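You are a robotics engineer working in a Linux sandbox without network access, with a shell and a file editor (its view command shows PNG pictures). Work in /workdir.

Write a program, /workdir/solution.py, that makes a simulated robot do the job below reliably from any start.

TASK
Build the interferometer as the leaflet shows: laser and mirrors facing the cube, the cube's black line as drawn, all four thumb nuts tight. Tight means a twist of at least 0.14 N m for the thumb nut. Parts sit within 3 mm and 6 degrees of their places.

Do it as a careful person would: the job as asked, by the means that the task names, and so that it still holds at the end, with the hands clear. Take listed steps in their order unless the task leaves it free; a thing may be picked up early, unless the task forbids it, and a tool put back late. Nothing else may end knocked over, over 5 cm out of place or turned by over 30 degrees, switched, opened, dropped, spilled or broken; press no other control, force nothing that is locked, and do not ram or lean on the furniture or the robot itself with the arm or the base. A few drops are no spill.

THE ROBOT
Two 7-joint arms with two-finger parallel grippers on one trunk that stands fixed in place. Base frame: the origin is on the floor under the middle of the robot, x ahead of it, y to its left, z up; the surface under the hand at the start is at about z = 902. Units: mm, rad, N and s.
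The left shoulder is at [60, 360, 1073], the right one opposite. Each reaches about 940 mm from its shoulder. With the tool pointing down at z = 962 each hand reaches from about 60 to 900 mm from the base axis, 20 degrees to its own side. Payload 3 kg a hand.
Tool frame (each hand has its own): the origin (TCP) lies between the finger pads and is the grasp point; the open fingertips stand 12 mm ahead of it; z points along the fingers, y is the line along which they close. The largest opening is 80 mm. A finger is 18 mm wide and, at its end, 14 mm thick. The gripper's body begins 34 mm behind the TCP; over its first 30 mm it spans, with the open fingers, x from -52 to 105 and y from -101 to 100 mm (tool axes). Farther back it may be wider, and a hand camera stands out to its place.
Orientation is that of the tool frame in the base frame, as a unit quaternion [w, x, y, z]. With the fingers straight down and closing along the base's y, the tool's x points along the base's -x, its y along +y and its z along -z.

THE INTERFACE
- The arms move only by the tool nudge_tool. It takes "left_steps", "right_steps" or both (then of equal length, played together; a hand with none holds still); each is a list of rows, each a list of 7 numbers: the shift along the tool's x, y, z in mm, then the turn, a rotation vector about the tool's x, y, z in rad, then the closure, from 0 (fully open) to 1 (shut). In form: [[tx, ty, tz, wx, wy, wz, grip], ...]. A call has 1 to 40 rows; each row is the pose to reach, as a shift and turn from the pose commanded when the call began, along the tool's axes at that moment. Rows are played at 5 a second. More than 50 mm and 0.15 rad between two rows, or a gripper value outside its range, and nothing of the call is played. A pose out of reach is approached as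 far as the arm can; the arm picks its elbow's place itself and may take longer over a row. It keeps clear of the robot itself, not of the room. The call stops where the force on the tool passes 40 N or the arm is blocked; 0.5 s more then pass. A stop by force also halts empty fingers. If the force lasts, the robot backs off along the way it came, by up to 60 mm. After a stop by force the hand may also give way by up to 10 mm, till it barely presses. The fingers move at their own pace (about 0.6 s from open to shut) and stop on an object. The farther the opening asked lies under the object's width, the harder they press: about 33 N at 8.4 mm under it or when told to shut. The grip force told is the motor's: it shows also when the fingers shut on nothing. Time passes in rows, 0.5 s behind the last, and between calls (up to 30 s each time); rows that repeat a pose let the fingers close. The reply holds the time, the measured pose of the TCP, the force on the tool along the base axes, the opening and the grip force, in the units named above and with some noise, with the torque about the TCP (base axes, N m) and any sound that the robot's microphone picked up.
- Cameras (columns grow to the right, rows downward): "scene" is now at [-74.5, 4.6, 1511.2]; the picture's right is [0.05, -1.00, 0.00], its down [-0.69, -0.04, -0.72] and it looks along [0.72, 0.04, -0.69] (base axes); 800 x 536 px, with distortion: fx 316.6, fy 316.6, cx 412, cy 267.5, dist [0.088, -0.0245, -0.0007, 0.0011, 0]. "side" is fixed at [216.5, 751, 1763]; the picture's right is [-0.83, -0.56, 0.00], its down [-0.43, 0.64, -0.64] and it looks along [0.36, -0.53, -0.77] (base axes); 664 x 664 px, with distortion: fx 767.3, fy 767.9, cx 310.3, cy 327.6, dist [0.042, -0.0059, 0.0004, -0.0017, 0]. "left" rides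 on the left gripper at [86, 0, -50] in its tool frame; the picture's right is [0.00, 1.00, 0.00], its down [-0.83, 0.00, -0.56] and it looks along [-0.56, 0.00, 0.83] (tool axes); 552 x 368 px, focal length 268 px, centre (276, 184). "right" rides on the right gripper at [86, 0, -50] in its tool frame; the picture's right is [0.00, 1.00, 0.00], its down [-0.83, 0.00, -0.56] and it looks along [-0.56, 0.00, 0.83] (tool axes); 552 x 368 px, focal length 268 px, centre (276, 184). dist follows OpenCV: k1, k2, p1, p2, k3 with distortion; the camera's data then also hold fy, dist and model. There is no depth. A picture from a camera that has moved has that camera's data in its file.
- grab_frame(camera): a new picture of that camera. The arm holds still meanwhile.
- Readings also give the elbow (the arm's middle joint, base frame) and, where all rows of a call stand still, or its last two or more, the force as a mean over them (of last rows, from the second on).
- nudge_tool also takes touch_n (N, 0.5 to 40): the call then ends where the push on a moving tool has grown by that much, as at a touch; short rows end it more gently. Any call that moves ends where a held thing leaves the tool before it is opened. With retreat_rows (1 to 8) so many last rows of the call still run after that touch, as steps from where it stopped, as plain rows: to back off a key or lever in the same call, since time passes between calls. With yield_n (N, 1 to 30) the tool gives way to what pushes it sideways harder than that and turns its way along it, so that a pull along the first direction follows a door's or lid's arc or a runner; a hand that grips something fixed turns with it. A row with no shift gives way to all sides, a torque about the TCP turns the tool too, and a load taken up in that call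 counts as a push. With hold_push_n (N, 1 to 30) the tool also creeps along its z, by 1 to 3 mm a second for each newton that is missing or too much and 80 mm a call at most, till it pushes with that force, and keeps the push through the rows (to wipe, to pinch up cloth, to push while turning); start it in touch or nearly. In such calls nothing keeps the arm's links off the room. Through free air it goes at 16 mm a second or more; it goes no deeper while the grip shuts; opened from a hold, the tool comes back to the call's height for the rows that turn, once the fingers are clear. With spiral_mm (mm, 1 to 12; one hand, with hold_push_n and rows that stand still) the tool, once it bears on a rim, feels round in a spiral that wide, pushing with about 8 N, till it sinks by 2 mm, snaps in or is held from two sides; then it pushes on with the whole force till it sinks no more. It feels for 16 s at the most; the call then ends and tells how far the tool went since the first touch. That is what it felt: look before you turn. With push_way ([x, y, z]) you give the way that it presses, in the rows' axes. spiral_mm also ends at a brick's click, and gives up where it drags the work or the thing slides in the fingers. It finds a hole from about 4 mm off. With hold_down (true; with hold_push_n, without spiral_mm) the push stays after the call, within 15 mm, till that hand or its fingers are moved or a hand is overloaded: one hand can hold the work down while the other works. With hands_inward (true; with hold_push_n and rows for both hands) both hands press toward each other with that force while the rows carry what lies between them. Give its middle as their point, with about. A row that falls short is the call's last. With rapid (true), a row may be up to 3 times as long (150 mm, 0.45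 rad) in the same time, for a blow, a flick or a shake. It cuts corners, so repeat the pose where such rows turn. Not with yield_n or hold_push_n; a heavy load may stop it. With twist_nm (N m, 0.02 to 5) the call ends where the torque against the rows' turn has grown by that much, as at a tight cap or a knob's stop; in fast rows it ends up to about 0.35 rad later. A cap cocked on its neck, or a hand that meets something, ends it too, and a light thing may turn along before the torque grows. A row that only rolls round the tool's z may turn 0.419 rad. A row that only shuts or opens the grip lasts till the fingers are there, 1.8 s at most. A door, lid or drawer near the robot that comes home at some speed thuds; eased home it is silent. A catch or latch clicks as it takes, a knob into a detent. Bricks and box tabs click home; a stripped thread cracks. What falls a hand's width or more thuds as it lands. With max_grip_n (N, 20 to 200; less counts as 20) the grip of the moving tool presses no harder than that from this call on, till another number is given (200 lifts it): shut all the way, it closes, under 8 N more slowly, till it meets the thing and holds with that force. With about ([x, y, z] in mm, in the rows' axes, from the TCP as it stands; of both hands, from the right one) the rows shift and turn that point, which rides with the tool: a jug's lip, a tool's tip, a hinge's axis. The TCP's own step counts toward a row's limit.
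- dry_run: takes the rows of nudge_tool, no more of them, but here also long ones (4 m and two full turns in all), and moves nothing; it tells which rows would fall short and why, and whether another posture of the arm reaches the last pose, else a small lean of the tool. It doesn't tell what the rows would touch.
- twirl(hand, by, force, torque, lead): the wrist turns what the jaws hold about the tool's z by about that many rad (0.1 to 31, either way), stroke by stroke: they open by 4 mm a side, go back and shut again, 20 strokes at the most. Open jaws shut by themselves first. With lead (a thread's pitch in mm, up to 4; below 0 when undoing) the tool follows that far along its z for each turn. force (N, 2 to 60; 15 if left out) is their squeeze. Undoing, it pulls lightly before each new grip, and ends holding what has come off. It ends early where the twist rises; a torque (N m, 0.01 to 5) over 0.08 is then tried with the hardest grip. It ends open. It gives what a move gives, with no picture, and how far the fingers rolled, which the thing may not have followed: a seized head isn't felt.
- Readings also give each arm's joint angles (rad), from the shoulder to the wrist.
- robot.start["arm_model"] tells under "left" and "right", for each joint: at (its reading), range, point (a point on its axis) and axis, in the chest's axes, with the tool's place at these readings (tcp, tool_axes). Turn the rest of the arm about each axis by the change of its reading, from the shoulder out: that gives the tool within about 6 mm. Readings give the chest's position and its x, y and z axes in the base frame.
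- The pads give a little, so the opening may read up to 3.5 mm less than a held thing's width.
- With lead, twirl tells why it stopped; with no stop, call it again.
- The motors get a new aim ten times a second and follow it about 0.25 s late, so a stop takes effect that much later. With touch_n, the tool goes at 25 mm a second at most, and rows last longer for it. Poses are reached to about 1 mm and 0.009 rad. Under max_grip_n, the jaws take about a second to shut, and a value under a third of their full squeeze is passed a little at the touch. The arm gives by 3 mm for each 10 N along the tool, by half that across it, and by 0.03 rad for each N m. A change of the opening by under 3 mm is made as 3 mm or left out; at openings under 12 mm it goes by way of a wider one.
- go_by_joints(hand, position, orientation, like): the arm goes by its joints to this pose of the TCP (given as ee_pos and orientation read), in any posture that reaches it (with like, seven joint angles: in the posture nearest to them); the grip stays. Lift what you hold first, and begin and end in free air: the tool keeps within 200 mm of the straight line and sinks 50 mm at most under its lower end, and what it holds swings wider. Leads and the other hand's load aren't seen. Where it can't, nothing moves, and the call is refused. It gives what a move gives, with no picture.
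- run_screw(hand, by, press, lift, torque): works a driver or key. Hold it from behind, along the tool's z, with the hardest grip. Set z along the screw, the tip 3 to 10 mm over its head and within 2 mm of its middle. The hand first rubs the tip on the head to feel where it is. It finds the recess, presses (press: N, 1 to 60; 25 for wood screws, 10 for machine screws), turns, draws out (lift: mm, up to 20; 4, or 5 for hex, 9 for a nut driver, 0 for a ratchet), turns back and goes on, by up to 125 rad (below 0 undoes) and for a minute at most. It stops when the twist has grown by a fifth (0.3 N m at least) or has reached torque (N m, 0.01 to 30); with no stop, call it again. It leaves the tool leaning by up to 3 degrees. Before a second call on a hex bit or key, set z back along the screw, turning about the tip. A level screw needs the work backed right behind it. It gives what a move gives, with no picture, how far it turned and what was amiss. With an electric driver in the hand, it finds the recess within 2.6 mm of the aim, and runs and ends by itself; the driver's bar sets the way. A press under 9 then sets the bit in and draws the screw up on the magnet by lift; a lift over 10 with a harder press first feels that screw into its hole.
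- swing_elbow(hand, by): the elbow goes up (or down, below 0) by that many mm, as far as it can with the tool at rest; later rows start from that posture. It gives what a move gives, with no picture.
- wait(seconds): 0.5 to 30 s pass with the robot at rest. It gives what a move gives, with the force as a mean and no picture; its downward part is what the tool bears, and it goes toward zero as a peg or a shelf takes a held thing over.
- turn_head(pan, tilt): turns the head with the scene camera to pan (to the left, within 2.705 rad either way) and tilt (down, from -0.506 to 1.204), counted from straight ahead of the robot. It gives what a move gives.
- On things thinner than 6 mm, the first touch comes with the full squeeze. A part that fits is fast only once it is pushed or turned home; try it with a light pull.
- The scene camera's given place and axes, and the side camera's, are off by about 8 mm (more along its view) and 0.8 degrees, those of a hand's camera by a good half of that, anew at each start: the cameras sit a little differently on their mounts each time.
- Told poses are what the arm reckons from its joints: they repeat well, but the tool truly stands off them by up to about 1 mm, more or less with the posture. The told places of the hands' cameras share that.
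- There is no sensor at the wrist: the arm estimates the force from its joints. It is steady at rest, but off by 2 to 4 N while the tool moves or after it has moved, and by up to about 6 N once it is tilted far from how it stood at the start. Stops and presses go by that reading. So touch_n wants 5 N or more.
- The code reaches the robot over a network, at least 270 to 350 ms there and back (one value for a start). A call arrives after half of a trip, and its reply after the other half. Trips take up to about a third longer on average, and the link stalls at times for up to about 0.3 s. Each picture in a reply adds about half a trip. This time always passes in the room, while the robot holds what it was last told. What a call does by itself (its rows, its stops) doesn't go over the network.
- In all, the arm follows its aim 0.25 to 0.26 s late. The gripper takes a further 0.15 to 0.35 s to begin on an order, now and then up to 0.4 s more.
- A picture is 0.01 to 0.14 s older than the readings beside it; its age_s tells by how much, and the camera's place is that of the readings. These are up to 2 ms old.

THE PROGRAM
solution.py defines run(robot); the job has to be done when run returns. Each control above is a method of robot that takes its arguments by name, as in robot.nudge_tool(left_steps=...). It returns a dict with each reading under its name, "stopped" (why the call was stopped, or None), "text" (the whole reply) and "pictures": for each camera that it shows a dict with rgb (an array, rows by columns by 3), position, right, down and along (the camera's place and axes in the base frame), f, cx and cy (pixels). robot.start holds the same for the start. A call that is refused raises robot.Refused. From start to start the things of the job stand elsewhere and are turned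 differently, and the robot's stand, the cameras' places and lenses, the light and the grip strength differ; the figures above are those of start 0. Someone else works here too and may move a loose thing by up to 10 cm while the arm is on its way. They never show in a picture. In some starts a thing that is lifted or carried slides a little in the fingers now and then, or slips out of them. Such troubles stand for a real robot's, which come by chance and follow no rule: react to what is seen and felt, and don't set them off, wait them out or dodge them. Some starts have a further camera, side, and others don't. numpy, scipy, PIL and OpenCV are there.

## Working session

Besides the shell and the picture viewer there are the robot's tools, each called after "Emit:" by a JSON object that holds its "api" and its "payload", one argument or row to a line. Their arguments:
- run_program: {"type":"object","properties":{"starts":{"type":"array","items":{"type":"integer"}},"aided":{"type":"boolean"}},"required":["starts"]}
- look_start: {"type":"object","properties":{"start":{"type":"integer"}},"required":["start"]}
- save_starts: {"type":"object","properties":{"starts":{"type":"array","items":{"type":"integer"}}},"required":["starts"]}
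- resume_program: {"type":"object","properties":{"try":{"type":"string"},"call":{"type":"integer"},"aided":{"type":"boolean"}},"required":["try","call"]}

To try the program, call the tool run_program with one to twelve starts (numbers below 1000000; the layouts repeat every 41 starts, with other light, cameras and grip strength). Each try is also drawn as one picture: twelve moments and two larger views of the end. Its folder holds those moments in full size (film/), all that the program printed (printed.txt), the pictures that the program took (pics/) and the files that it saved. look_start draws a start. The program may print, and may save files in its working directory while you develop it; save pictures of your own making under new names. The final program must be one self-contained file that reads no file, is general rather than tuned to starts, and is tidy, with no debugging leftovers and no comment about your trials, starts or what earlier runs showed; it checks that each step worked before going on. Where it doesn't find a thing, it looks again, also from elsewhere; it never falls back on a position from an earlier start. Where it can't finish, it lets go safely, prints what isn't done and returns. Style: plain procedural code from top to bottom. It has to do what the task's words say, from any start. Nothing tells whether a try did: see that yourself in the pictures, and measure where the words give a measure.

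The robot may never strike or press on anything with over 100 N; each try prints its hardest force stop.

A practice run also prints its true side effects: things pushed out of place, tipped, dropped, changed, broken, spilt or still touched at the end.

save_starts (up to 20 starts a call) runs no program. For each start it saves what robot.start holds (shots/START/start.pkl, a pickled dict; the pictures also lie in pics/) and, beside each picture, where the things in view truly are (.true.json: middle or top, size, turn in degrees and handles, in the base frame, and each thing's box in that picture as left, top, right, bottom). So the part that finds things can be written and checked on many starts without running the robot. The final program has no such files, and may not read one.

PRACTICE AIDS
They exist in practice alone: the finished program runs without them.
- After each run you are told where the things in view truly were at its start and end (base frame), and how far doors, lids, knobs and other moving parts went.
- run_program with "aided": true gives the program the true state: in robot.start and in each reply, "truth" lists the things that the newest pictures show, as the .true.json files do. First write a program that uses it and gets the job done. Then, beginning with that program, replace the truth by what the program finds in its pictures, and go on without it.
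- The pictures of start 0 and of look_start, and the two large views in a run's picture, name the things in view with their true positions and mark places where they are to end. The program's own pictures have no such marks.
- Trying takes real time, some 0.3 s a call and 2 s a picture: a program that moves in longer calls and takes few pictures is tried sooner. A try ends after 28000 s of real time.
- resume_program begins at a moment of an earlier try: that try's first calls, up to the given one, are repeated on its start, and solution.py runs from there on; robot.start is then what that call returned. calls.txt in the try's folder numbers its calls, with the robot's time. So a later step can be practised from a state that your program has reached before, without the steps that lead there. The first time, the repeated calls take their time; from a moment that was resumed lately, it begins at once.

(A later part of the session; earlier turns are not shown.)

```bash
cd /workdir; cat src/p8.py
```

```text
# Looking round

IN_FRONT = upright(620, 0, 902 - MAT_LEVEL)
PLATE_LOOKS = [((10, 25), 330, 0, -.4), ((10, 25), 280, -1.1, -.2), ((20, 25), 290, .8, -.1), ((0, 0), 210, -.4, .15),
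               ((-10, 40), 200, -1.7, -.4)]
BENCH_LOOKS = [(-220, 130), (-220, 400), (-30, 430), (-10, 260), (170, 290), (170, 450)]


def set_up(robot):
    start = robot.start
    world.update({'robot': robot, 'reading': dict(start), 'arm model': start['arm_model'], 'arms': {}, 'mount': {},
                  'chest': frame(np.transpose(start['chest axes']), start['chest position']), 'closure': dict.fromkeys(HANDS, 0.),
                  'plate': IN_FRONT, 'leaflet': IN_FRONT @ BEHIND_PLATE, 'rack': None, 'things': [],
                  'plan': None, 'carrying': None, 'failures': {hand: [] for hand in HANDS}})
    for hand in HANDS:
        places, axes, pose = skeleton(hand, np.array(start[hand + '_joint angles']))
        low, high = start['arm_model'][hand]['range'][6]
        world['arms'][hand] = (places[0], -np.sign(pose[:3, 2] @ axes[6]) * (low + high) / 2, (high - low) / 2)
        world['mount'][hand] = inv(tool(hand)) @ told_camera(start['pictures'][hand])


def find_plate():
    """Find the plate roughly with the head's camera, turning the head if it isn't seen clearly."""
    pictures = [world['robot'].start['pictures']['scene']]
    for pan in (0., .4, -.4, 0.):
        score, pose = guess_plate([make_view(picture, told_camera(picture)) for picture in pictures], IN_FRONT, 260)
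        note('scene', score)  # DEV
        if score > .5:
            world.update(plate=pose, leaflet=pose @ BEHIND_PLATE)
            return
        command('turn_head', pan=pan, tilt=.8)
        pictures.append(command('grab_frame', camera='scene')['pictures']['scene'])
    raise LookupError('the base plate is not to be seen')


def calibrate(hand):
    """Look at the plate from several sides, and from more if it isn't made out well. Returns the views."""
    views = []
    for swerve, enough in ((0, .87), (.4, .8), (-.4, .7)):
        for (x, y), distance, yaw, pitch in PLATE_LOOKS:
            views += look(hand, carry(world['plate'], [x, y, 0]), distance, side_of(hand) * yaw + swerve, pitch)
        rough = guess_plate(views, world['plate'], 48)[1]
        offsets = grid([-6, 0, 6], [-6, 0, 6], [-6, 0, 6]).reshape(-1, 3)[1::2]
        if fit_plate(hand, views, [rough @ upright(*offset) for offset in offsets], 10.) > enough:
            return views
    raise RuntimeError(f'the {hand} camera does not make out the plate')


def survey(hand):
    views = []
    for x, y in BENCH_LOOKS:
        place = carry(world['plate'], [x, 25 + side_of(hand) * y, 0])
        views += look(hand, place, 290, -.5 * azimuth(hand, place), -.3)
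    return views


def take_stock():
    """Find the plate, calibrate both hand cameras on it, and find the leaflet and the parts."""
    world.update(rack=None, things=[])
    find_plate()
    close, heights, views = {}, [], []
    for hand in nearest_hands(world['plate'][:3, 3]):
        close[hand] = calibrate(hand)
        heights.append(world['plate'][2, 3])
        views += close[hand] + survey(hand)
    if np.ptp(heights) > 6:
        raise RuntimeError('the two cameras disagree on the height of the plate')
    for hand in close:
        fit_plate(hand, close[hand], [raised(world['plate'], np.mean(heights) - world['plate'][2, 3])], .1)
    for view in views:
        view['camera'] = view['tool'] @ world['mount'][view['hand']]
    fit_leaflet(views)
    for kind, *_ in STEPS:
        slot = RACK_SLOTS[kind][len(missing(kind))] if kind in RACK_SLOTS else None
        world['things'].append({'kind': kind, 'model': MODELS[kind], 'slot': slot, 'in rack': slot is not None, 'tight': False})
        forget(world['things'][-1], world['plate'][:3, 3])
    for guess in reversed(examine(find_blobs(views, surroundings()), views, 'standing')):
        for thing in missing(guess['kind']) * is_possible(MODELS[guess['kind']], guess['pose']):
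            forget(thing, guess['pose'][:3, 3])
    return True


def look_for(thing):
    """Search for a lost thing round its last place, with one hand and then with the other, and then everywhere."""
    views, doubtful, place = [], [], thing['last place']
    for hand in nearest_hands(place):
        close = [view for distance, yaw in ((240, -1.2), (240, 1.2), (330, 0)) for view in look(hand, place, distance, yaw)]
        if close:
            views += close
            review(views, place)
            search_seats(thing, views)
            doubtful += identify(views, place, 150) if thing['pose'] is None else []
        if thing['pose'] is not None:
            break
    else:
        doubtful += identify(views + survey('left') + survey('right'), place, 900)
        for guess in sorted(doubtful, key=lambda guess: -guess['score']):
            if guess['score'] > .48 and guess['kind'] == thing['kind']:
                accept(guess)
    thing['sought'] = True


# Taking and placing

def lower(hand, level, pace=1.5, touch=8.):
    """Go straight down to a level until the hand meets something. Returns the level reached."""
    way = level - tool(hand)[2, 3]
    stopped = shift(hand, np.linspace(0, way * UP, int(abs(way) / pace) + 2)[1:], touch_n=touch)
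    if stopped: note('   lower', stopped[:170], tool(hand)[2, 3] - level, world['reading'][hand + '_ft_force'])  # DEV
    reached = tool(hand)[2, 3]
    if not stopped and reached > level + 1.2:
        shift(hand, [(reached - level) * UP])
    return reached


def settle(hand, goal, point):
    """Bring a point that rides with the tool more exactly over its place than a single move does."""
    play(hand, path(hand, tool(hand), goal))
    for attempt in range(15):
        miss = carry(goal - tool(hand), point) * [1, 1, 0]
        miss *= abs(miss) > .2
        if not miss.any():
            break
        shift(hand, [2 * np.sign(miss), .7 * miss, .7 * miss])


def refit(thing, pose, views, reaches=(8, 5, 3, 2), **spreads):
    """Fit a thing to close views. Returns the share of its edges that match, and its pose."""
    result = fit([loose_body(thing['model'], pose, **spreads)], views, reaches, surroundings(thing), wobble=STEADY)
    keep('fit', views[-1], [(thing['model'], result['poses'][0])])  # DEV
    note('  fit', world['n'], result['support'][0], result['seen'][0], tw(inv(pose) @ result['poses'][0]))  # DEV
    return result['support'][0], views[-1]['camera'] @ inv(result['cameras'][-1]) @ result['poses'][0]


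def lose(thing, place):
    forget(thing, place)
    raise RuntimeError(f'the {thing["kind"]} is not where it should be')


def fit_held(thing, held, view, pivot, spreads):
    """Fit a held thing to a view from its own hand. Returns the share of its edges that match, and its pose in the tool."""
    result = fit([(thing['model'], view['tool'] @ held, pivot, np.array(spreads))], [view], (10, 6, 4, 3, 2),
                 surroundings(thing), wobble=FIXED)
    note('  held', opening(view['hand']), result['support'][0], result['seen'][0], tw(inv(view['tool']) @ result['poses'][0] @ inv(thing['held'])))  # DEV
    return result['support'][0], inv(view['tool']) @ result['poses'][0]


def take(plan):
    """Pick a thing up and measure how it sits in the fingers."""
    hand, thing, hold = plan['hand'], plan['thing'], plan['hold']
    park(other_hand(hand))
    if world['closure'][hand] > 0:
        set_jaws(hand, 80)
    grasp = plan['start'] @ hold
    travel(hand, raised(grasp, max(60, world['plate'][2, 3] + 85 - grasp[2, 3])))
    arrange_elbow(hand, path(hand, tool(hand), grasp))
    views = [snapshot(hand)]
    support, pose = refit(thing, plan['start'], views, (10, 6, 4, 3, 2), rise=.7)
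    if support < .55:
        lose(thing, grasp[:3, 3])
    thing['pose'] = pose
    grasp, gap = pose @ hold, min(plan['width'] + OPEN_TO_TAKE, 80)
    set_jaws(hand, gap)
    play(hand, path(hand, tool(hand), raised(grasp, tool(hand)[2, 3] - grasp[2, 3] - 5)))
    if lower(hand, grasp[2, 3], 3.) > grasp[2, 3] + 2:
        lose(thing, grasp[:3, 3])
    support, pose = refit(thing, pose, views + [snapshot(hand)], (5, 3, 2, 2), rise=1.)
    set_jaws(hand, 0)
    if not -4 - 40 * plan['skew'] < opening(hand) - plan['width'] < 2:
        set_jaws(hand, gap)
        lose(thing, grasp[:3, 3])
    offset = twist_to_frame(frame_to_twist(inv(tool(hand)) @ pose @ hold) * [1, 0, 1, 0, 1, 0])
    thing.update({'pose': None, 'in rack': False, 'held': offset @ inv(hold)})
    world['carrying'] = plan
    view = snapshot(hand)
    level = view['tool'] @ frame(turn([0, np.arctan2(view['tool'][2, 0], view['tool'][2, 2]), 0]))
    thing['support'], thing['held'] = fit_held(thing, thing['held'], view, level, [.8, .4, .15, .007, .015, .007])
    keep('held', view, [(thing['model'], view['tool'] @ thing['held'])])  # DEV
    lifts = np.arange(25, 101, 15)
    free = clearance(height_maps(), [raised(tool(hand) @ thing['held'], lift) for lift in lifts], thing['model']['edges'][:, :3]) > 0
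    if STRESS: world['drop in'] = world['dice'].integers(1, 38) if world['dice'].random() < STRESS / (1 + 2 * thing.get('drops', 0)) else None  # DEV
    go_up(hand, lifts[free.argmax()])


def check_hold(hand, thing):
    """Take a picture of the held thing and follow it if it has slid in the fingers. Returns the view."""
    view, model = snapshot(hand), thing['model']
    support, held = fit_held(thing, thing['held'], view, view['tool'], [.4, .3, .4, .007, .015, .007])
    change = frame_to_twist(held @ inv(thing['held']))
    if support < .8 * thing['support'] or norm(change[:3]) > .8 or norm(change[3:]) > .03:
        shifts = grid(np.arange(-6, 7), [0], np.arange(-3, 4)).reshape(-1, 3)
        tries = []
        for sunk, angle in itertools.product(np.arange(0, 43, 6), np.arange(-.6, .61, .06)):
            pose = raised(view['tool'] @ frame(turn([0, angle, 0])) @ thing['held'], -sunk)
            scores = edge_scores(model, pose, shifts @ view['tool'][:3, :3].T, [view], surroundings(thing))
            tries.append((scores.max(), frame(EYE, shifts[scores.argmax()]) @ inv(view['tool']) @ pose))
        guesses = [thing['held']] + [guess for _, guess in sorted(tries, key=lambda item: -item[0])[:6]]
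        fits = [fit_held(thing, guess, view, view['tool'], [3, .3, 3, .01, .1, .01]) for guess in guesses]
        support, held = max(fits + [(support + .04, held)], key=lambda item: item[0])
        keep('slid', view, [(thing['model'], view['tool'] @ held)])  # DEV
        note('  SLID', world['n'], support, tw(held @ inv(thing['held'])))  # DEV
    if support < min(.4, .7 * thing['support']):
        raise RuntimeError(f'the {thing["kind"]} has shifted in the fingers')
    thing.update(held=held, support=support)
    return view


def sight_target(views, target, base, load=()):
    """Where the arm has to take a place on the plate to be, judged from the plate and the parts on it."""
    placed = [thing for thing in world['things'] if thing['step'] is not None]
    bodies = [(PLATE, world['plate'], world['plate'], FIXED)] + [loose_body(thing['model'], thing['pose'], .4, .1, .003) for thing in placed]
    views = [dict(view, screens=view['screens'] + [(thing['model'], view['tool'] @ thing['held']) for thing in load]) for view in views]
    result = fit(bodies, views, (6, 4, 3, 2), wobble=STEADY, mount=spread(.8, .8, .002, .002))
    error = views[-1]['camera'] @ inv(result['cameras'][-1])
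    t0 = target  # DEV
    for thing, pose in zip(placed, result['poses'][1:]):
        if thing['step'] == base:
            target = pose @ inv(thing['pose']) @ target
    keep('above', views[-1], [(b[0], error @ p) for b, p in zip(bodies, result['poses'])] + [(t['model'], views[-1]['tool'] @ t['held']) for t in load])  # DEV
    note('  target', world['n'], result['support'][0], result['seen'][0], (error @ t0 - t0)[:3, 3], tw(inv(t0) @ target))  # DEV
    return error @ target


def insert(plan, depth, base):
    """Lower the held thing into its place. Returns that place as the arm reckons it, and the gap left under the thing."""
    hand, thing = plan['hand'], plan['thing']
    travel(hand, raised(plan['end'], depth + 45) @ inv(thing['held']), thing)
    arrange_elbow(hand, path(hand, tool(hand), plan['end'] @ inv(thing['held'])))
    views = [check_hold(hand, thing)]
    play(hand, path(hand, tool(hand), raised(plan['end'], depth + 7) @ inv(thing['held']), 12.))
    views.append(check_hold(hand, thing))
    target = sight_target(views, plan['end'], base, [thing])
    goal = target @ inv(thing['held'])
    settle(hand, raised(goal, depth + 3), carry(thing['held'], thing['model'].get('meets', [0, 0, 0])))
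    gap = lower(hand, goal[2, 3] - 3) - goal[2, 3]
    if gap > thing['model'].get('thread', 0) + 2.5:
        before = tool(hand)  # DEV
        reply = command('nudge_tool', **{hand + '_steps': [[0.] * 6 + [1.]] * 2}, hold_push_n=8., spiral_mm=3., push_way=(-tool(hand)[2, :3]).tolist())
        note('  SPIRAL', gap, reply['stopped'], reply['text'].split('head pan')[-1][20:], (inv(before) @ tool(hand))[:3, 3], tw(inv(target) @ tool(hand) @ thing['held']))  # DEV
        gap = lower(hand, goal[2, 3] - 3) - goal[2, 3]
    note('  gap', gap, world['reading'][hand + '_ft_force'])  # DEV
    return target, gap


def let_go(plan, pose):
    """Open the fingers, rise, and look where the thing stands. Returns its pose."""
    hand, thing = plan['hand'], plan['thing']
    thing.update(pose=pose, held=None)
    world['carrying'] = None
    world['drop in'] = None  # DEV
    set_jaws(hand, plan['width'] + OPEN_TO_LEAVE)
    go_up(hand, 60)
    set_jaws(hand, 80)
    views = [snapshot(hand)]
    support, pose = refit(thing, pose, views, rise=1.)
    if support < .5:
        lose(thing, pose[:3, 3])
    thing['pose'] = right_way_round(thing['model'], pose, views, surroundings(thing), 8.)
    return thing['pose']


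def set_down(plan):
    hand, thing = plan['hand'], plan['thing']
    goal = tipped(thing['model'], plan['end'], (plan['end'] @ inv(thing['held']))[None], plan['lean'])[0][0]
    travel(hand, raised(goal, 45), thing)
    lower(hand, goal[2, 3] - 4, 2.5)
    let_go(plan, plan['end'])


def sits_at(model, pose, target):
    """Whether a part's pose looks like the target. A nut may still stand on top of its thread."""
    miss, thread = carry(inv(target) @ pose, model['middle']) - model['middle'], model.get('thread', 0)
    miss[2] -= np.clip(miss[2], -3, thread)
    twist = 0 if thread else wrap(yaw_of(inv(target) @ pose), 2 * np.pi / model['turns'])
    return norm(miss) < 2.8 and norm([*swing(target[:3, 2], pose[:3, 2]), twist]) < (.12 if thread else .07)


def put(plan, number):
    """Put the held thing into its place on the plate and check that it sits there."""
    thing, (_, _, depth, base) = plan['thing'], STEPS[number]
    thread = thing['model'].get('thread', 0)
    for _ in range(3):
        target, gap = insert(plan, depth, base)
        if gap < thread + 2.5:
            break
        go_up(plan['hand'], depth + 15 - gap)
    else:
        raise RuntimeError(f'the {thing["kind"]} does not go into its place')
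    if not sits_at(thing['model'], let_go(plan, raised(target, thread)), target):
        raise RuntimeError(f'the {thing["kind"]} does not sit right')
    thing.update(pose=raised(plan['end'], thread), step=number)


# Screwing the nuts, whose thread has a pitch of 1 mm

TIGHT, NUT_OPENING = .14, 32


def plan_strokes(nut, seat):
    """The hand, first tool pose and length of the strokes that turn a nut clockwise."""
    maps, step = height_maps(nut), .1
    best = (0, None, None, 0)
    for hand, tilt in itertools.product(HANDS, np.arange(-.5, .51, .1)):
        hold = tool_pose([0, 0, 19], 0, [0, tilt, 0]) @ upright(0, 0, -3)
        poses = np.array([seat @ upright(0, 0, 0, -step * k) @ hold for k in range(90)])
        roll, room = posture(hand, poses)
        free = (room > 3) & (posture(hand, raised(poses, 60))[1] > 0) & (clearance(maps, poses, hand_points(34)) >= 3)
        for first in range(63):
            length = step * (np.append(free[first:first + 25], False).argmin() - 1)
            score = length - 3 * abs(tilt) - .05 * abs(roll[first] + length / 2) + .001 * room[first]
            if length > .3 and score + 9 > best[0]:
                best = (score + 9, hand, poses[first], length)
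    return best[1:]


def stroke(hand, start, stud, angle):
    """Let go of a nut, turn back, grip it and turn it clockwise by an angle."""
    world['closure'][hand] = 1 - NUT_OPENING / 80
    stopped = play(hand, [tool(hand), *path(hand, tool(hand), start)])
    world['closure'][hand] = 1.
    if stopped or play(hand, [about(stud, -part) @ tool(hand) for part in np.linspace(0, angle, int(angle / .14) + 2)]):
        raise RuntimeError('the hand met something while turning a nut')
    if abs(opening(hand) - 21) > 3:
        raise RuntimeError('the nut is not between the fingers')


def bears_twist(hand, start, angle):
    """Tighten a nut with the wrist's own torque limit. Returns whether the twist rose to that limit."""
    set_jaws(hand, NUT_OPENING)
    play(hand, path(hand, tool(hand), start))
    reply = command('twirl', hand=hand, by=angle, force=33., torque=TIGHT + .06)
    note('  twirl', reply['stopped'], opening(hand), tw(inv(start) @ tool(hand)), reply.get('sound', ''))  # DEV
    set_jaws(hand, NUT_OPENING)
    return 'rose to the torque' in (reply['stopped'] or '')


def screw(nut, seat):
    """Run a nut down its stud, tighten it, and check its twist and its height."""
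    hand, start, length = plan_strokes(nut, seat)
    if hand is None:
        raise RuntimeError('there is no room to turn the nut')
    note('  strokes', hand, length, np.degrees(np.arccos(-start[2, 2])))  # DEV
    park(other_hand(hand))
    travel(hand, raised(start, 50))
    arrange_elbow(hand, [start] + [about(seat[:3, 3], -angle) @ start for angle in np.arange(0, length, .2)])
    error = sight_target([snapshot(hand)], seat, None) @ inv(seat)
    start, stud = error @ start, (error @ seat)[:3, 3]
    set_jaws(hand, NUT_OPENING)
    play(hand, path(hand, tool(hand), raised(start, 45)))
    if lower(hand, start[2, 3], 3.) > start[2, 3] + 3:
        raise RuntimeError('the fingers do not get round the nut')
    for _ in range(int(2 * np.pi * (nut['pose'][2, 3] - seat[2, 3] + .3) / length) + 1):
        stroke(hand, start, stud, length)
    for _ in range(4):
        tight = bears_twist(hand, start, min(length, .5))
        if tight:
            break
        stroke(hand, start, stud, length)
    set_jaws(hand, NUT_OPENING)
    go_up(hand, 60)
    set_jaws(hand, 80)
    pose = refit(nut, error @ seat, [snapshot(hand)], shift=.2, rise=3.)[1]
    height = pose[2, 3] - stud[2]
    nut.update(pose=raised(seat, np.clip(height, .5, 6)), tight=tight and height < 1.5)
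    if not nut['tight']:
        raise RuntimeError('the nut is not tight yet')
    nut['pose'] = seat


# The job

def recover():
    """After a mishap, set down what is still held, open the fingers and bring the hands up."""
    plan, world['carrying'] = world['carrying'], None
    if plan:
        hand, thing = plan['hand'], plan['thing']
        set_jaws(hand, 0)
        if opening(hand) > EMPTY:
            world['carrying'] = plan
            set_down(plan_set_down(plan))
        else:
            forget(thing, tool(hand)[:3, 3])
    for hand in HANDS:
        height = tool(hand)[2, 3] - world['plate'][2, 3]
        if world['closure'][hand] == 1:
            set_jaws(hand, opening(hand) + OPEN_TO_LEAVE)
        if height < 125:
            go_up(hand, 130 - height)


def work_on(number):
    """Do the next thing that a step of the leaflet needs. Returns whether the step is done."""
    kind, target = STEPS[number][0], world['plate'] @ STEPS[number][1]
    thing = placed(number)
    if STRESS and thing: thing['tight'] = True  # DEV
    if thing is None or (kind == 'thumb nut' and not thing['tight']): save_world(number)  # DEV
    if thing:
        if kind == 'thumb nut' and not thing['tight']:
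            screw(thing, target)
        return True
    for thing in world['things']:
        if thing['pose'] is None and (thing['kind'] == kind or not thing['sought']):
            look_for(thing)
    for thing in world['things']:
        if thing['kind'] == kind and thing['pose'] is not None and sits_at(thing['model'], thing['pose'], target):
            thing.update(pose=raised(target, thing['model'].get('thread', 0)), step=number)
            return False
    plan = world['plan'] = plan_step(kind, target)
    note(number, plan['thing']['kind'], plan['hand'], plan['final'], plan['cost'], plan['width'], plan['hold'][:3, 3], 'tilts', np.degrees([np.arccos(-(plan[k] @ plan['hold'])[2, 2]) for k in ('start', 'end')]).round(), plan['lean'] or '', plan['skew'] or '')  # DEV
    take(plan)
    if plan['final']:
        put(plan, number)
    else:
        set_down(plan)
    world['plan'] = None
    return False


def inspect():
    """Look over the finished work and forget the parts that aren't in their places."""
    hand = nearest_hands(world['plate'][:3, 3])[0]
    views = []
    for (x, y), yaw in (((0, 100), -1.2), ((0, 100), 1.2), ((30, -30), 1.2), ((30, -30), -1.2), ((20, 20), 0)):
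        views += look(hand, carry(world['plate'], [x, y, 25]), 260, yaw)
    things = list(world['things'])
    bodies = [loose_body(thing['model'], thing['pose'], 1.5, 1.5, .02) for thing in things]
    result = fit(bodies + [(PLATE, world['plate'], world['plate'], FIXED)], views, (4, 3, 2, 2), mount=spread(.8, .8, .002, .002))
    keep('end', dict(views[-1], camera=result['cameras'][-1]), [(b[0], p) for b, p in zip(bodies, result['poses'])])  # DEV
    note('inspect', result['support'], result['seen'], np.array([norm(carry(t['pose'] - p, t['model']['middle'])) for t, p in zip(things, result['poses'])]))  # DEV
    for thing, pose, support in zip(things, result['poses'], result['support']):
        if support < .3 or not sits_at(thing['model'], pose, thing['pose']):
            print(f'The {thing["kind"]} of step {thing["step"] + 1} has left its place.')
            forget(thing, thing['pose'][:3, 3])
    return True


def retire():
    for hand in HANDS:
        park(hand)
    return True


def persist(action, *arguments):
    """Repeat an action until it is done, recovering from each mishap. Returns whether it got done."""
    patience, troubled = 20, False
    while patience > 0:
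        patience -= 1
        try:
            if troubled:
                recover()
            troubled = False
            if action(*arguments):
                return True
        except (RuntimeError, LookupError, ValueError, cv2.error, world['robot'].Refused) as trouble:
            print(f'Trouble: {trouble}.')
            if type(trouble) in (KeyError, IndexError) or isinstance(trouble, (ValueError, cv2.error)) and not isinstance(trouble, world['robot'].Refused): raise  # DEV
            note(f'TROUBLE {arguments}: {trouble}', world['calls'], tw(inv(world['plate']) @ tool('left'))[:3], tw(inv(world['plate']) @ tool('right'))[:3])  # DEV
            plan, world['plan'], troubled = world['plan'], None, True
            patience -= 7 * isinstance(trouble, LookupError)
            if plan:
                stuck = world['carrying'] and opening(plan['hand']) > EMPTY
                world['failures'][plan['hand']].append(plan['end' if stuck else 'start'] @ plan['hold'])
    return False


def undone():
    """What is left of the job, in words."""
    left = []
    for number, (kind, *_) in enumerate(STEPS):
        if placed(number) is None:
            left.append(f'step {number + 1}, the {kind}, is not in its place')
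        elif kind == 'thumb nut' and not placed(number)['tight']:
            left.append(f'step {number + 1}, the {kind}, is not tight')
    return left


def build():
    if STRESS:  # DEV
        for number, (kind, _, _, base) in enumerate(STEPS):  # DEV
            base = {2: 0, 3: 1, 10: 9, 11: 10, 12: 10}.get(number, base)  # DEV
            if (base is None or placed(base)) and not persist(work_on, number): note('FAILED', number); persist(lambda: recover() or True)  # DEV
        return  # DEV
    for _ in range(3):
        if not all(persist(work_on, number) for number in range(len(STEPS))) or not persist(inspect) or not undone():
            return


def run(robot):
    set_up(robot)
    world['dice'] = np.random.default_rng(int(abs(robot.start['left_ee_pos'][0] * 1000 + robot.start['right_ee_pos'][1] * 77)) + SEED)  # DEV
    if persist(take_stock):
        build()
    persist(lambda: recover() or retire())
    print('Not done: ' + '; '.join(undone()) + '.' if undone() else 'The interferometer is built.')
```

```bash
cd /workdir; cat src/p1.py src/p2.py src/p3.py
```

```text
"""Build a Michelson interferometer on its base plate with two arms and their hand cameras.

Every part has a small solid model. Fitting the models' edges to pictures calibrates the cameras, finds the parts,
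measures how a part sits in the fingers and checks each finished step. Units: mm, rad, N.
"""
import itertools

import cv2
import numpy as np
from scipy.spatial import ConvexHull
from scipy.spatial.transform import Rotation

inv = np.linalg.inv
norm = np.linalg.norm
EYE = np.eye(3)
UP = EYE[2]
HANDS = ('left', 'right')
world = {}


# Frames

def frame(rotation=EYE, origin=(0, 0, 0)):
    out = np.eye(4)
    out[:3, :3] = rotation
    out[:3, 3] = origin
    return out


def turn(vector):
    return cv2.Rodrigues(np.array(vector, float))[0]


def upright(x, y, z, yaw=0.):
    return frame(turn([0, 0, yaw]), (x, y, z))


def raised(pose, height):
    return upright(0, 0, height) @ pose


def about(place, angle):
    return upright(*place, angle) @ upright(*-place)


def twist_to_frame(twist):
    return frame(turn(twist[3:]), twist[:3])


def frame_to_twist(pose):
    return np.r_[pose[:3, 3], Rotation.from_matrix(pose[:3, :3]).as_rotvec()]


def carry(pose, points):
    return np.asarray(points, float) @ pose[:3, :3].T + pose[:3, 3]


def yaw_of(pose):
    return np.arctan2(pose[1, 0] - pose[0, 1], pose[0, 0] + pose[1, 1])


def wrap(angle, period=2 * np.pi):
    return (angle + period / 2) % period - period / 2


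def unit(vectors):
    return vectors / np.maximum(norm(vectors, axis=-1, keepdims=True), 1e-9)


def dot(a, b):
    return (a * b).sum(-1, keepdims=True)


def swing(start, end):
    """The smallest rotation vector that takes one direction into another."""
    axis = np.cross(start, end)
    return (unit(axis) if norm(axis) > 1e-6 else EYE[0]) * np.arctan2(norm(axis), np.dot(start, end))


def grid(*axes):
    return np.stack(np.meshgrid(*axes, indexing='ij'), -1).astype(float)


# Solid models

def mirrored(box, axes):
    """A box (x0, x1, y0, y1, z0, z1) together with its mirror images along the given axes."""
    boxes = [list(box)]
    for axis in axes:
        boxes += [b[:2 * axis] + [-b[2 * axis + 1], -b[2 * axis]] + b[2 * axis + 2:] for b in boxes]
    return boxes


def inside(model, points, margin=0.):
    boxes = model['boxes']
    hit = ((points[:, None] > boxes[:, :, 0] - margin) & (points[:, None] < boxes[:, :, 1] + margin)).all(2).any(1)
    for axis, centre, radius, low, high in model['rods']:
        across = norm(np.delete(points, axis, 1) - centre, axis=1)
        hit |= (across < radius + margin) & (points[:, axis] > low - margin) & (points[:, axis] < high + margin)
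    return hit


def circle(axis, centre, radius, level, count):
    """Points, tangents and outward directions round a circle."""
    angles = (np.arange(count) + .5) * 2 * np.pi / count
    first, second = np.delete(EYE, axis, 0)
    radial = np.outer(np.cos(angles), first) + np.outer(np.sin(angles), second)
    middle = np.insert(np.array(centre, float), axis, level)
    return middle + radius * radial, np.cross(EYE[axis], radial), radial


CONVEX, CONCAVE, FLAT, OUTLINE, LINE = range(5)


def make_model(boxes=(), rods=(), holes=(), marks=(), spacing=2., **more):
    """A body made of boxes and rods, with samples of its edges, hole rims and printed marks.

    A rod is (axis, centre, radius, low, high), a hole (axis, centre, radius, level, side) and a mark
    (start, end, face normal, type). An edge sample holds place, direction, the normals of two faces and its type.
    """
    model = dict(boxes=np.array(boxes, float).reshape(-1, 3, 2), rods=list(rods), **more)
    rows = []
    for box, axis, i, j in itertools.product(model['boxes'], range(3), (0, 1), (0, 1)):
        a, b = [k for k in range(3) if k != axis]
        count = max(1, round((box[axis, 1] - box[axis, 0]) / spacing))
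        points = np.empty((count, 3))
        points[:, axis] = box[axis, 0] + (np.arange(count) + .5) / count * (box[axis, 1] - box[axis, 0])
        points[:, a], points[:, b] = box[a, i], box[b, j]
        n1, n2 = EYE[a] * (2 * i - 1), EYE[b] * (2 * j - 1)
        beside1, beside2, across = [inside(model, points + .2 * way) for way in (n1 - n2, n2 - n1, n1 + n2)]
        for keep, m1, m2, sort in ((~beside1 & ~beside2 & ~across, n1, n2, CONVEX),
                                   (beside1 & ~beside2 & across, -n1, n2, CONCAVE),
                                   (~beside1 & beside2 & across, n1, -n2, CONCAVE)):
            rows += [np.r_[point, EYE[axis], m1, m2, sort] for point in points[keep]]
    model['pieces'] = [grid(*box).reshape(-1, 3) for box in model['boxes']]
    for axis, centre, radius, low, high in model['rods']:
        model['pieces'].append(np.vstack([circle(axis, centre, radius, level, 24)[0] for level in (low, high)]))
        for level, side in ((low, -1), (high, 1)):
            for point, way, out in zip(*circle(axis, centre, radius, level, max(10, round(8 * radius / spacing)))):
                if not inside(model, (point + .2 * (out + side * EYE[axis]))[None])[0]:
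                    rows.append(np.r_[point, way, out, side * EYE[axis], CONVEX])
    for axis, centre, radius, level, side in holes:
        for point, way, _ in zip(*circle(axis, centre, radius, level, max(14, round(8 * radius / spacing)))):
            rows.append(np.r_[point, way, side * EYE[axis], side * EYE[axis], FLAT])
    for start, end, normal, sort in marks:
        along = np.subtract(end, start)
        count = max(1, round(norm(along) / spacing))
        rows += [np.r_[start + along * (k + .5) / count, unit(along), normal, normal, sort] for k in range(count)]
    model['edges'] = np.array(rows).reshape(-1, 13)
    model['corners'] = np.vstack(model['pieces'])
    model['middle'] = (model['corners'].min(0) + model['corners'].max(0)) / 2
    model['radius'] = norm(model['corners'] - model['middle'], axis=1).max()
    return model


def filling(model):
    """Points spread evenly through a model's body."""
    if 'filling' not in model:
        cells = grid(*np.linspace(model['corners'].min(0), model['corners'].max(0), 25).T).reshape(-1, 3)
        model['filling'] = cells[inside(model, cells)]
    return model['filling']


def centre_of_mass(model):
    if 'centre of mass' not in model:
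        model['centre of mass'] = filling(model).mean(0)
    return model['centre of mass']


def blocked(model, points, eye):
    """Which of the points the model hides from the eye (all in the model's frame)."""
    rays = eye - points
    rays = np.where(abs(rays) < 1e-9, 1e-9, rays)
    spans = (model['boxes'][None] - points[:, None, :, None]) / rays[:, None, :, None]
    enter, leave = spans.min(3).max(2), spans.max(3).min(2)
    hit = ((enter < leave) & (leave > 0) & (enter < 1)).any(1)
    for axis, centre, radius, low, high in model['rods']:
        offset, way = np.delete(points, axis, 1) - centre, np.delete(rays, axis, 1)
        a, b = (way ** 2).sum(1), (offset * way).sum(1)
        root = np.sqrt(np.maximum(b * b - a * ((offset ** 2).sum(1) - radius ** 2), 0))
        ends = (np.array([low, high]) - points[:, axis, None]) / rays[:, axis, None]
        enter, leave = np.maximum((-b - root) / a, ends.min(1)), np.minimum((-b + root) / a, ends.max(1))
        hit |= (enter < leave) & (leave > 0) & (enter < 1)
    return hit


# The kit. Each part's origin is the middle of its underside. 'turns' is its symmetry about z. A 'marked' part has
# faces that differ only in their marks. A grip is a closing axis and the box that can be pinched along it.

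def through(places, top, radius=3.5):
    return [(2, place, radius, level, side) for place in places for level, side in ((0, -1), (top, 1))]


def make_cell(colour, turns, optic_sides):
    body = (-4.5, 4.5, -20, 20, 0, 54)
    return make_model([body], holes=[(0, (0, 20), 13.5, 4.5 * side, side) for side in optic_sides],
                      colour=colour, turns=turns, marked=True, grips=[(0, body[:4] + (38, 54)), (0, body[:4] + (0, 4)), (1, body)])


CUBE = (-12.7, 12.7, -12.7, 12.7, 0, 25.4)
TRIANGLE = [(14, -8.3, 28), (14, 8.3, 28), (28.4, 0, 28)]
MODELS = {
    'cell mount': make_model(
        [(-37.5, 37.4, -19.8, 19.8, 0, 10), (-37.5, -20, -23.8, 23.8, 10, 19.7), (-23.9, -20, -20.6, 20.6, 19.7, 45)]
        + mirrored((-37.5, -20, 20.6, 23.8, 19.7, 45), [1]) + mirrored((-37.5, -34, 15.4, 20.6, 19.7, 45), [1]),
        [(0, (-13.9, 37), 4.8, -20, -11), (0, (13.8, 25), 4.8, -20, -11)], through([(-4.4, 0), (23.6, 0)], 10),
        colour='black', turns=1, meets=(23.6, 0, 0),
        grips=[(1, (-37.5, -20, -24, 24, 10, 45)), (1, (-5, 37, -20, 20, 0, 10)), (0, (-37.7, -19.7, -24, 24, 10, 45)),
               (2, (-5, 37, -20, 20, 0, 10))]),
    'lens holder': make_model(
        [(-11.8, 11.8, -23.85, 23.85, 0, 20)] + mirrored((-8.85, 8.85, 20.6, 23.85, 20, 45), [1])
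        + mirrored((5.1, 8.85, 15.3, 20.6, 20, 45), [0, 1]), holes=through([(0, -14), (0, 14)], 20),
        colour='black', turns=2,
        grips=[(1, (-9, 9, -24, 24, 0, 45)), (0, (-12, 12, -24, 24, 0, 20)), (0, (-9, 9, -24, 24, 30, 45))]),
    'prism table': make_model(
        [(-16.4, 16.4, -27, 27, 0, 27.3)] + mirrored((13.5, 16.3, -16.3, 16.3, 27.3, 32), [0])
        + mirrored((-13.5, 13.5, 13.5, 16.3, 27.3, 32), [1]), holes=through([(0, -21), (0, 21)], 27.3),
        colour='brass', turns=2, grips=[(0, (-16.5, 16.5, -27, 27, 0, 32)), (1, (-16.5, 16.5, -27, 27, 0, 27))]),
    'splitter cube': make_model(
        [CUBE], marks=[((-11 + side, -11 - side, 25.4), (11 + side, 11 - side, 25.4), UP, FLAT) for side in (-1.05, 1.05)],
        colour='white', turns=2, marked=True, grips=[(axis, CUBE) for axis in range(3)]),
    'viewing screen': make_model(
        [(-40, 40, -12, 12, 0, 11.5), (-26, 26, -2, 2, 11.5, 68)], holes=through([(-32.5, 0), (32.5, 0)], 11.5),
        colour='white', coloured_above=12, turns=2,
        grips=[(1, (-26, 26, -2, 2, 25, 68)), (0, (-26, 26, -2, 2, 20, 68)), (1, (-40, 40, -12, 12, 0, 11.5))]),
    'laser riser': make_model(
        [(-35.9, 35.9, -29.5, 29.5, 0, 26.1)] + mirrored((33, 35.9, -17.5, 17.5, 26.1, 31), [0])
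        + mirrored((14.3, 33, 14.75, 17.5, 26.1, 31), [0, 1]), holes=through([(0, -23.5), (0, 23.5)], 26.1),
        colour='slate', turns=2, grips=[(1, (-36, 36, -29.5, 29.5, 0, 26)), (0, (-36, 36, -29.5, 29.5, 0, 26))]),
    'laser head': make_model(
        [(-31.8, 31.8, -13.7, 13.7, 0, 28)], [(0, (0, 14), 6.8, 31.8, 39.5)],
        marks=[(TRIANGLE[k - 1], TRIANGLE[k], UP, FLAT) for k in range(3)], colour='green', turns=1, marked=True,
        grips=[(1, (-32, 32, -14, 14, 0, 28)), (2, (-32, 32, -14, 14, 0, 28)), (0, (-31.8, 39.5, -6, 6, 8, 20))]),
    'clamp bridge': make_model(
        [(-8.8, 8.8, -30.9, 30.9, 28.5, 36)] + mirrored((-8.8, 8.8, 15.8, 30.9, 0, 28.5), [1]),
        holes=through([(0, -23.5), (0, 23.5)], 36), colour='orange', turns=2,
        grips=[(1, (-9, 9, -31, 31, 0, 36)), (0, (-9, 9, -31, 31, 0, 36))]),
    'thumb nut': make_model(
        rods=[(2, (0, 0), 6.5, 0, 9), (2, (0, 0), 10.6, 9, 21)], holes=through([(0, 0)], 21, 3), spacing=1.5,
        colour='brass', turns=24, thread=6, grips=[(1, (-5, 5, -11, 11, 9, 21))]),
    'mirror cell': make_cell('red', 1, [-1]),
    'lens cell': make_cell('blue', 2, [-1, 1]),
}
RACK_BOX, RACK_FLOOR = (-80, 80, -30, 30, 0, 20), 4
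RACK_SLOTS = {'lens cell': [-55], 'mirror cell': [0, 55]}
RACK = make_model([RACK_BOX], spacing=4.)

# Colours as ranges of log(brightness / table's brightness), log(red / green) and log(green / blue).
COLOURS = {
    'red': [(-9, 9), (.62, 9), (-.2, .42)], 'orange': [(-9, 9), (.42, .85), (.45, 9)], 'brass': [(-9, 9), (.05, .4), (.4, 9)],
    'green': [(-9, 9), (-9, -.3), (.1, 9)], 'blue': [(-9, 9), (-9, -.15), (-9, -.22)], 'black': [(-9, 0), (-.25, .3), (-.25, .35)],
    'slate': [(.2, 1.6), (-.2, -.01), (-.15, .08)], 'white': [(.4, 9), (-.3, .15), (-.1, .28)],
}

# The bench in the plate's frame, whose origin is the red cross on its top face.
PLATE_AREA = (-100, 150, -150, 200)
MAT_AREAS = [(-125, 175, 220, 475), (-125, 175, -425, -170)]
WORK_AREA = (-380, 425, -531, 582)
POSTS, POST_RADIUS = [(-378, 610), (-378, -560)], 17
FURNITURE = [((-999, 999, 593, 999), 30), ((-999, 999, -999, -543), 30), ((440, 999, 360, 560), 200)] + [
    ((x - POST_RADIUS, x + POST_RADIUS, y - POST_RADIUS, y + POST_RADIUS), 999) for x, y in POSTS]
TABLE_LEVEL, MAT_LEVEL = -12., -10.
PINS = [(21, 0), (-21, 0), (14, 65), (-14, 65), (-73, 32.5), (-73, -32.5), (99.4, 0), (0, -99.4)]
STUDS = [((127.4, 0), 25), ((0, -127.4), 25), ((23.5, 147), 78), ((-23.5, 147), 78)]
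PLATE_CORNERS = [(-99.5, -149.5, 0), (149.7, -149.5, 0), (149.7, 199.7, 0), (-99.5, 199.7, 0)]
PLATE = make_model(
    rods=[(2, pin, 3, 0, 8) for pin in PINS] + [(2, stud, 2.8, 0, top) for stud, top in STUDS], spacing=4.,
    marks=[(PLATE_CORNERS[k - 1], PLATE_CORNERS[k], turn([0, 0, k * np.pi / 2]) @ [1, 0, .2], FLAT) for k in range(4)]
    + [((-70, 0, 0), (73, 0, 0), UP, LINE), ((0, -73, 0), (0, 105, 0), UP, LINE)])
PLATE['edges'] = PLATE['edges'][PLATE['edges'][:, 12] != CONVEX]
PLATE['pieces'] = [piece + 2 * UP for piece in PLATE['pieces']]  # pins and studs end in tapered tips
PLATE_BODY = make_model([PLATE_AREA + (TABLE_LEVEL, -.5)], spacing=100.)

# The leaflet leans back from its lower edge and stands on a sheet. It is looked for behind the plate.
LEAFLET_AREA = (-1, 205, -213, 213)
LEAFLET_LEAN = frame(turn([0, .525, 0]))
LEAFLET = make_model([(.5, 3, -210, 210, 0, 300)], spacing=6.)
LEAFLET['edges'] = LEAFLET['edges'][LEAFLET['edges'][:, 0] == .5]
BEHIND_PLATE = upright(184, 25, TABLE_LEVEL)

# The leaflet's steps: the part, its place, how far it is lowered from its first touch, and the step that it sits in.
QUARTER = np.pi / 2
STEPS = [
    ('cell mount', upright(103.8, 0, 0), 27, None),
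    ('cell mount', upright(0, -103.8, 0, -QUARTER), 27, None),
    ('thumb nut', upright(127.4, 0, 10), 17, None),
    ('thumb nut', upright(0, -127.4, 10), 17, None),
    ('mirror cell', upright(74.9, 0, 20), 25, 0),
    ('mirror cell', upright(0, -74.9, 20, -QUARTER), 25, 1),
    ('prism table', upright(0, 0, 0, QUARTER), 10, None),
    ('splitter cube', upright(0, 0, 27.3, QUARTER), 5, 6),
    ('laser riser', upright(0, 147, 0, QUARTER), 80, None),
    ('laser head', upright(0, 147, 26.1, -QUARTER), 5, 8),
    ('clamp bridge', upright(0, 147, 26.1, QUARTER), 54, None),
    ('thumb nut', upright(23.5, 147, 62.1), 18, None),
    ('thumb nut', upright(-23.5, 147, 62.1), 18, None),
    ('lens holder', upright(0, 65, 0, QUARTER), 10, None),
    ('lens cell', upright(0, 65, 20, QUARTER), 25, 13),
    ('viewing screen', upright(-73, 0, 0, QUARTER), 10, None),
]


# Pictures and edge fitting

def finger_model(width):
    half = width / 2
    return make_model(mirrored((-10, 10, half - .5, half + 15, -12, 13), [1])
                      + mirrored((-12, 12, half + 5, half + 30, -34, -8), [1]), spacing=100.)


def told_camera(picture):
    axes = np.array([picture['right'], picture['down'], picture['along']]).T
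    return frame(Rotation.from_matrix(axes).as_matrix(), picture['position'])


def make_view(picture, camera, screens=(), **more):
    """A picture without distortion, prepared for edge search. Screens are (model, pose) pairs that hide things."""
    rgb = np.ascontiguousarray(picture['rgb'])
    f, centre = picture['f'], np.array([picture['cx'], picture['cy']]) - .5
    if np.any(picture.get('dist', 0)):
        lens = np.array([[f, 0, centre[0]], [0, picture.get('fy', f), centre[1]], [0, 0, 1]])
        plain = np.array([[f, 0, centre[0]], [0, f, centre[1]], [0, 0, 1]])
        rgb = cv2.undistort(rgb, lens, np.array(picture['dist'], float), None, plain)
    image = np.sqrt(rgb.astype(np.float32) + 8) * 9.24
    grey = image.mean(2, keepdims=True)
    return dict(rgb=rgb, image=grey + .7 * (image - grey), camera=camera, f=f, centre=centre, screens=list(screens), **more)


def project(view, points):
    """Pixels of points given in the camera's frame."""
    return points[..., :2] / np.maximum(points[..., 2:], 1.) * view['f'] + view['centre']


def sample(image, pixel, method=cv2.INTER_LINEAR):
    pixel = pixel.astype(np.float32)
    return cv2.remap(image, pixel[..., 0], pixel[..., 1], method, borderMode=cv2.BORDER_REPLICATE)


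def in_picture(view, points):
    place = carry(inv(view['camera']), points)
    pixel = project(view, place)
    return (place[..., 2] > 20) & (pixel > 4).all(-1) & (pixel < np.array(view['rgb'].shape[1::-1]) - 5).all(-1)


def unhidden(view, points, others=()):
    """Which points of the room the view shows past its screens and other (model, pose) pairs."""
    shown = in_picture(view, points)
    eye = view['camera'][:3, 3]
    for model, pose in list(others) + view['screens']:
        rays, middle = unit(points - eye), carry(pose, model['middle']) - eye
        near = shown & (norm(np.cross(rays, middle), axis=1) < model['radius'])
        if near.any():
            shown[near] = ~blocked(model, carry(inv(pose), points[near]), carry(inv(pose), eye))
    return shown


def visible_edges(model, pose, view, others=()):
    """The model's edge samples that the view shows."""
    eye = carry(inv(pose), view['camera'][:3, 3])
    rows = [model['edges']]
    for axis, centre, radius, low, high in model['rods']:
        offset = np.delete(eye, axis) - centre
        opening = np.arccos(min(radius / max(norm(offset), 1e-6), 1.))
        levels = np.arange(low + 1, high - .5, 2.)
        for angle in np.arctan2(offset[1], offset[0]) + np.array([-opening, opening]):
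            radial = np.insert([np.cos(angle), np.sin(angle)], axis, 0)
            points = np.insert(np.array(centre, float), axis, 0) + radius * radial + np.outer(levels, EYE[axis])
            rows.append(np.c_[points, np.tile(np.r_[EYE[axis], radial, radial, OUTLINE], (len(levels), 1))])
    rows = np.vstack(rows)
    sight = unit(eye - rows[:, :3])
    face1, face2, sort = (sight * rows[:, 6:9]).sum(1), (sight * rows[:, 9:12]).sum(1), rows[:, 12]
    keep = np.where(sort == CONVEX, np.maximum(face1, face2) > .05, (np.minimum(face1, face2) > .15) | (sort == OUTLINE))
    rows = rows[keep & (abs((sight * rows[:, 3:6]).sum(1)) < .96)]
    lifted = carry(pose, rows[:, :3] + .3 * (rows[:, 6:9] + rows[:, 9:12]))
    return rows[unhidden(view, lifted, [(model, pose)] + list(others))]


def edge_pixels(rows, to_camera, view):
    """Pixels of edge samples and the edges' unit normals in the picture."""
    pixel = project(view, carry(to_camera, rows[:, :3]))
    along = unit(project(view, carry(to_camera, rows[:, :3] + .1 * rows[:, 3:6])) - pixel)
    return pixel, along[:, ::-1] * [-1, 1]


def match_edges(view, pixel, normal, is_line, reach):
    """The best step of brightness or colour (or thin dark line) across each edge sample: offset and strength."""
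    steps = np.arange(-reach - 2, reach + 2.1, .5)
    across = pixel[:, None] + steps[:, None] * normal[:, None]
    along = normal[:, None, ::-1] * [-1, 1]
    profile = np.mean([sample(view['image'], across + k * along, cv2.INTER_CUBIC) for k in range(-2, 3)], 0)
    step = norm(profile[:, 5:-1] + profile[:, 4:-2] - profile[:, 2:-4] - profile[:, 1:-5], axis=2) / 2
    dip = (profile[:, 6:] + profile[:, :-6] - 2 * profile[:, 3:-3])[..., 1:].mean(2)
    response = np.where(is_line[:, None], dip, step)
    before, at, after = response[:, :-2], response[:, 1:-1], response[:, 2:]
    strength = np.where((at >= before) & (at > after), np.maximum(at, 0), 0)
    offset = steps[4:-4] + np.clip(.25 * (before - after) / np.minimum(before - 2 * at + after, -1e-6), -.5, .5)
    best = (np.sqrt(strength) * np.exp(-1.4 * (offset / reach) ** 2)).argmax(1)[:, None]
    return np.take_along_axis(offset, best, 1)[:, 0], np.take_along_axis(strength, best, 1)[:, 0]


def spread(shift, rise, tilt, spin):
    return np.array([shift, shift, rise, tilt, tilt, spin])


FIXED = spread(1e-3, 1e-3, 1e-5, 1e-5)
ARM_WOBBLE = spread(.4, .4, .0012, .0012)
STEADY = spread(.15, .15, .0007, .0007)


def fit(bodies, views, reaches, others=(), wobble=ARM_WOBBLE, mount=FIXED):
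    """Move bodies and cameras until the bodies' edges lie on the edges in the views.

    A body is (model, pose, pivot, spread): it may move about the pivot frame by about its spread. Each camera may
    move by the wobble, and all together on their mount. Reaches are the search widths in pixels, one a round.
    """
    count = len(bodies)
    stiffness = np.concatenate([body[3] for body in bodies] + [wobble] * len(views) + [mount]) ** -2.
    state = np.zeros((count + len(views) + 1, 6))

    def current():
        return ([pivot @ twist_to_frame(x) @ inv(pivot) @ pose for (_, pose, pivot, _), x in zip(bodies, state)],
                [view['camera'] @ twist_to_frame(state[-1]) @ twist_to_frame(x) for view, x in zip(views, state[count:])])

    for reach in reaches:
        poses, cameras = current()
        matches = []
        for b, v in itertools.product(range(count), range(len(views))):
            rest = [(bodies[k][0], poses[k]) for k in range(count) if k != b] + list(others)
            rows = visible_edges(bodies[b][0], poses[b], dict(views[v], camera=cameras[v]), rest)
            if len(rows):
                pixel, normal = edge_pixels(rows, inv(cameras[v]) @ poses[b], views[v])
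                offset, strength = match_edges(views[v], pixel, normal, rows[:, 12] == LINE, reach)
                matches.append((b, v, rows[:, :3], pixel + offset[:, None] * normal, normal, strength))
        for tolerance in max(reach / 4, .4) * np.array([2, 1.4, 1, 1]):
            matrix, vector = np.diag(stiffness), -stiffness * state.ravel()
            seen, matched = np.zeros(count), np.zeros(count)
            for b, v, points, goal, normal, strength in matches:
                place = carry(inv(cameras[v]) @ poses[b], points)
                miss = ((goal - project(views[v], place)) * normal).sum(1)
                slope = np.c_[normal, -(normal * place[:, :2]).sum(1) / place[:, 2]] * views[v]['f'] / place[:, 2:]
                to_pivot = inv(bodies[b][2]) @ cameras[v]
                pull = slope @ to_pivot[:3, :3].T
                by_camera = -np.c_[slope, np.cross(place, slope)]
                jacobian = np.c_[pull, np.cross(carry(to_pivot, place) - state[b, :3], pull), by_camera, by_camera]
                weight = strength ** 2 / (strength ** 2 + 36) / (1 + (miss / tolerance) ** 2) ** 1.5 / (2 * tolerance) ** 2
                index = (6 * np.array([b, count + v, len(state) - 1])[:, None] + np.arange(6)).ravel()
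                matrix[np.ix_(index, index)] += jacobian.T @ (jacobian * weight[:, None])
                vector[index] += jacobian.T @ (miss * weight)
                seen[b] += len(miss)
                matched[b] += (strength ** 2 / (strength ** 2 + 9) * (abs(miss) < .8)).sum()
            state += np.linalg.solve(matrix, vector).reshape(-1, 6)
            poses, cameras = current()
    return dict(poses=poses, cameras=cameras, mount=twist_to_frame(state[-1]), seen=seen, support=matched / np.maximum(seen, 20))


def guess_plate(views, around, span):
    """Match the light plate, mats and leaflet against the dark table in a top view of the pictures."""
    step = 4.
    xs, ys = np.arange(-220 - span, 240 + span, step), np.arange(-500 - span, 550 + span, step)
    margin = int(span / step)
    local = grid(xs, ys, [0])[:, :, 0]
    pattern = np.zeros(local.shape[:2], np.float32)
    for x0, x1, y0, y1 in MAT_AREAS + [PLATE_AREA, (185, 300, -185, 235)]:
        pattern[(local[..., 0] > x0) & (local[..., 0] < x1) & (local[..., 1] > y0) & (local[..., 1] < y1)] = 1
    best = (0., around)
    for yaw in np.radians(np.arange(-9, 9.1, 1.5)):
        pose = around @ upright(0, 0, 0, yaw)
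        points = carry(pose, local - 6 * UP)
        total, number = 0, 0
        for view in views:
            shown = in_picture(view, points)
            grey = sample(view['rgb'], project(view, carry(inv(view['camera']), points))).mean(2)
            total, number = total + shown * (np.minimum(grey / np.percentile(grey[shown], 80), 1) - .6), number + shown
        top = (total / np.maximum(number, 1)).astype(np.float32)
        score = cv2.matchTemplate(top, pattern[margin:-margin, margin:-margin], cv2.TM_CCOEFF_NORMED)
        i, j = np.unravel_index(score.argmax(), score.shape)
        if score[i, j] > best[0]:
            best = (score[i, j], pose @ upright((i - margin) * step, (j - margin) * step, 0))
    return best
```

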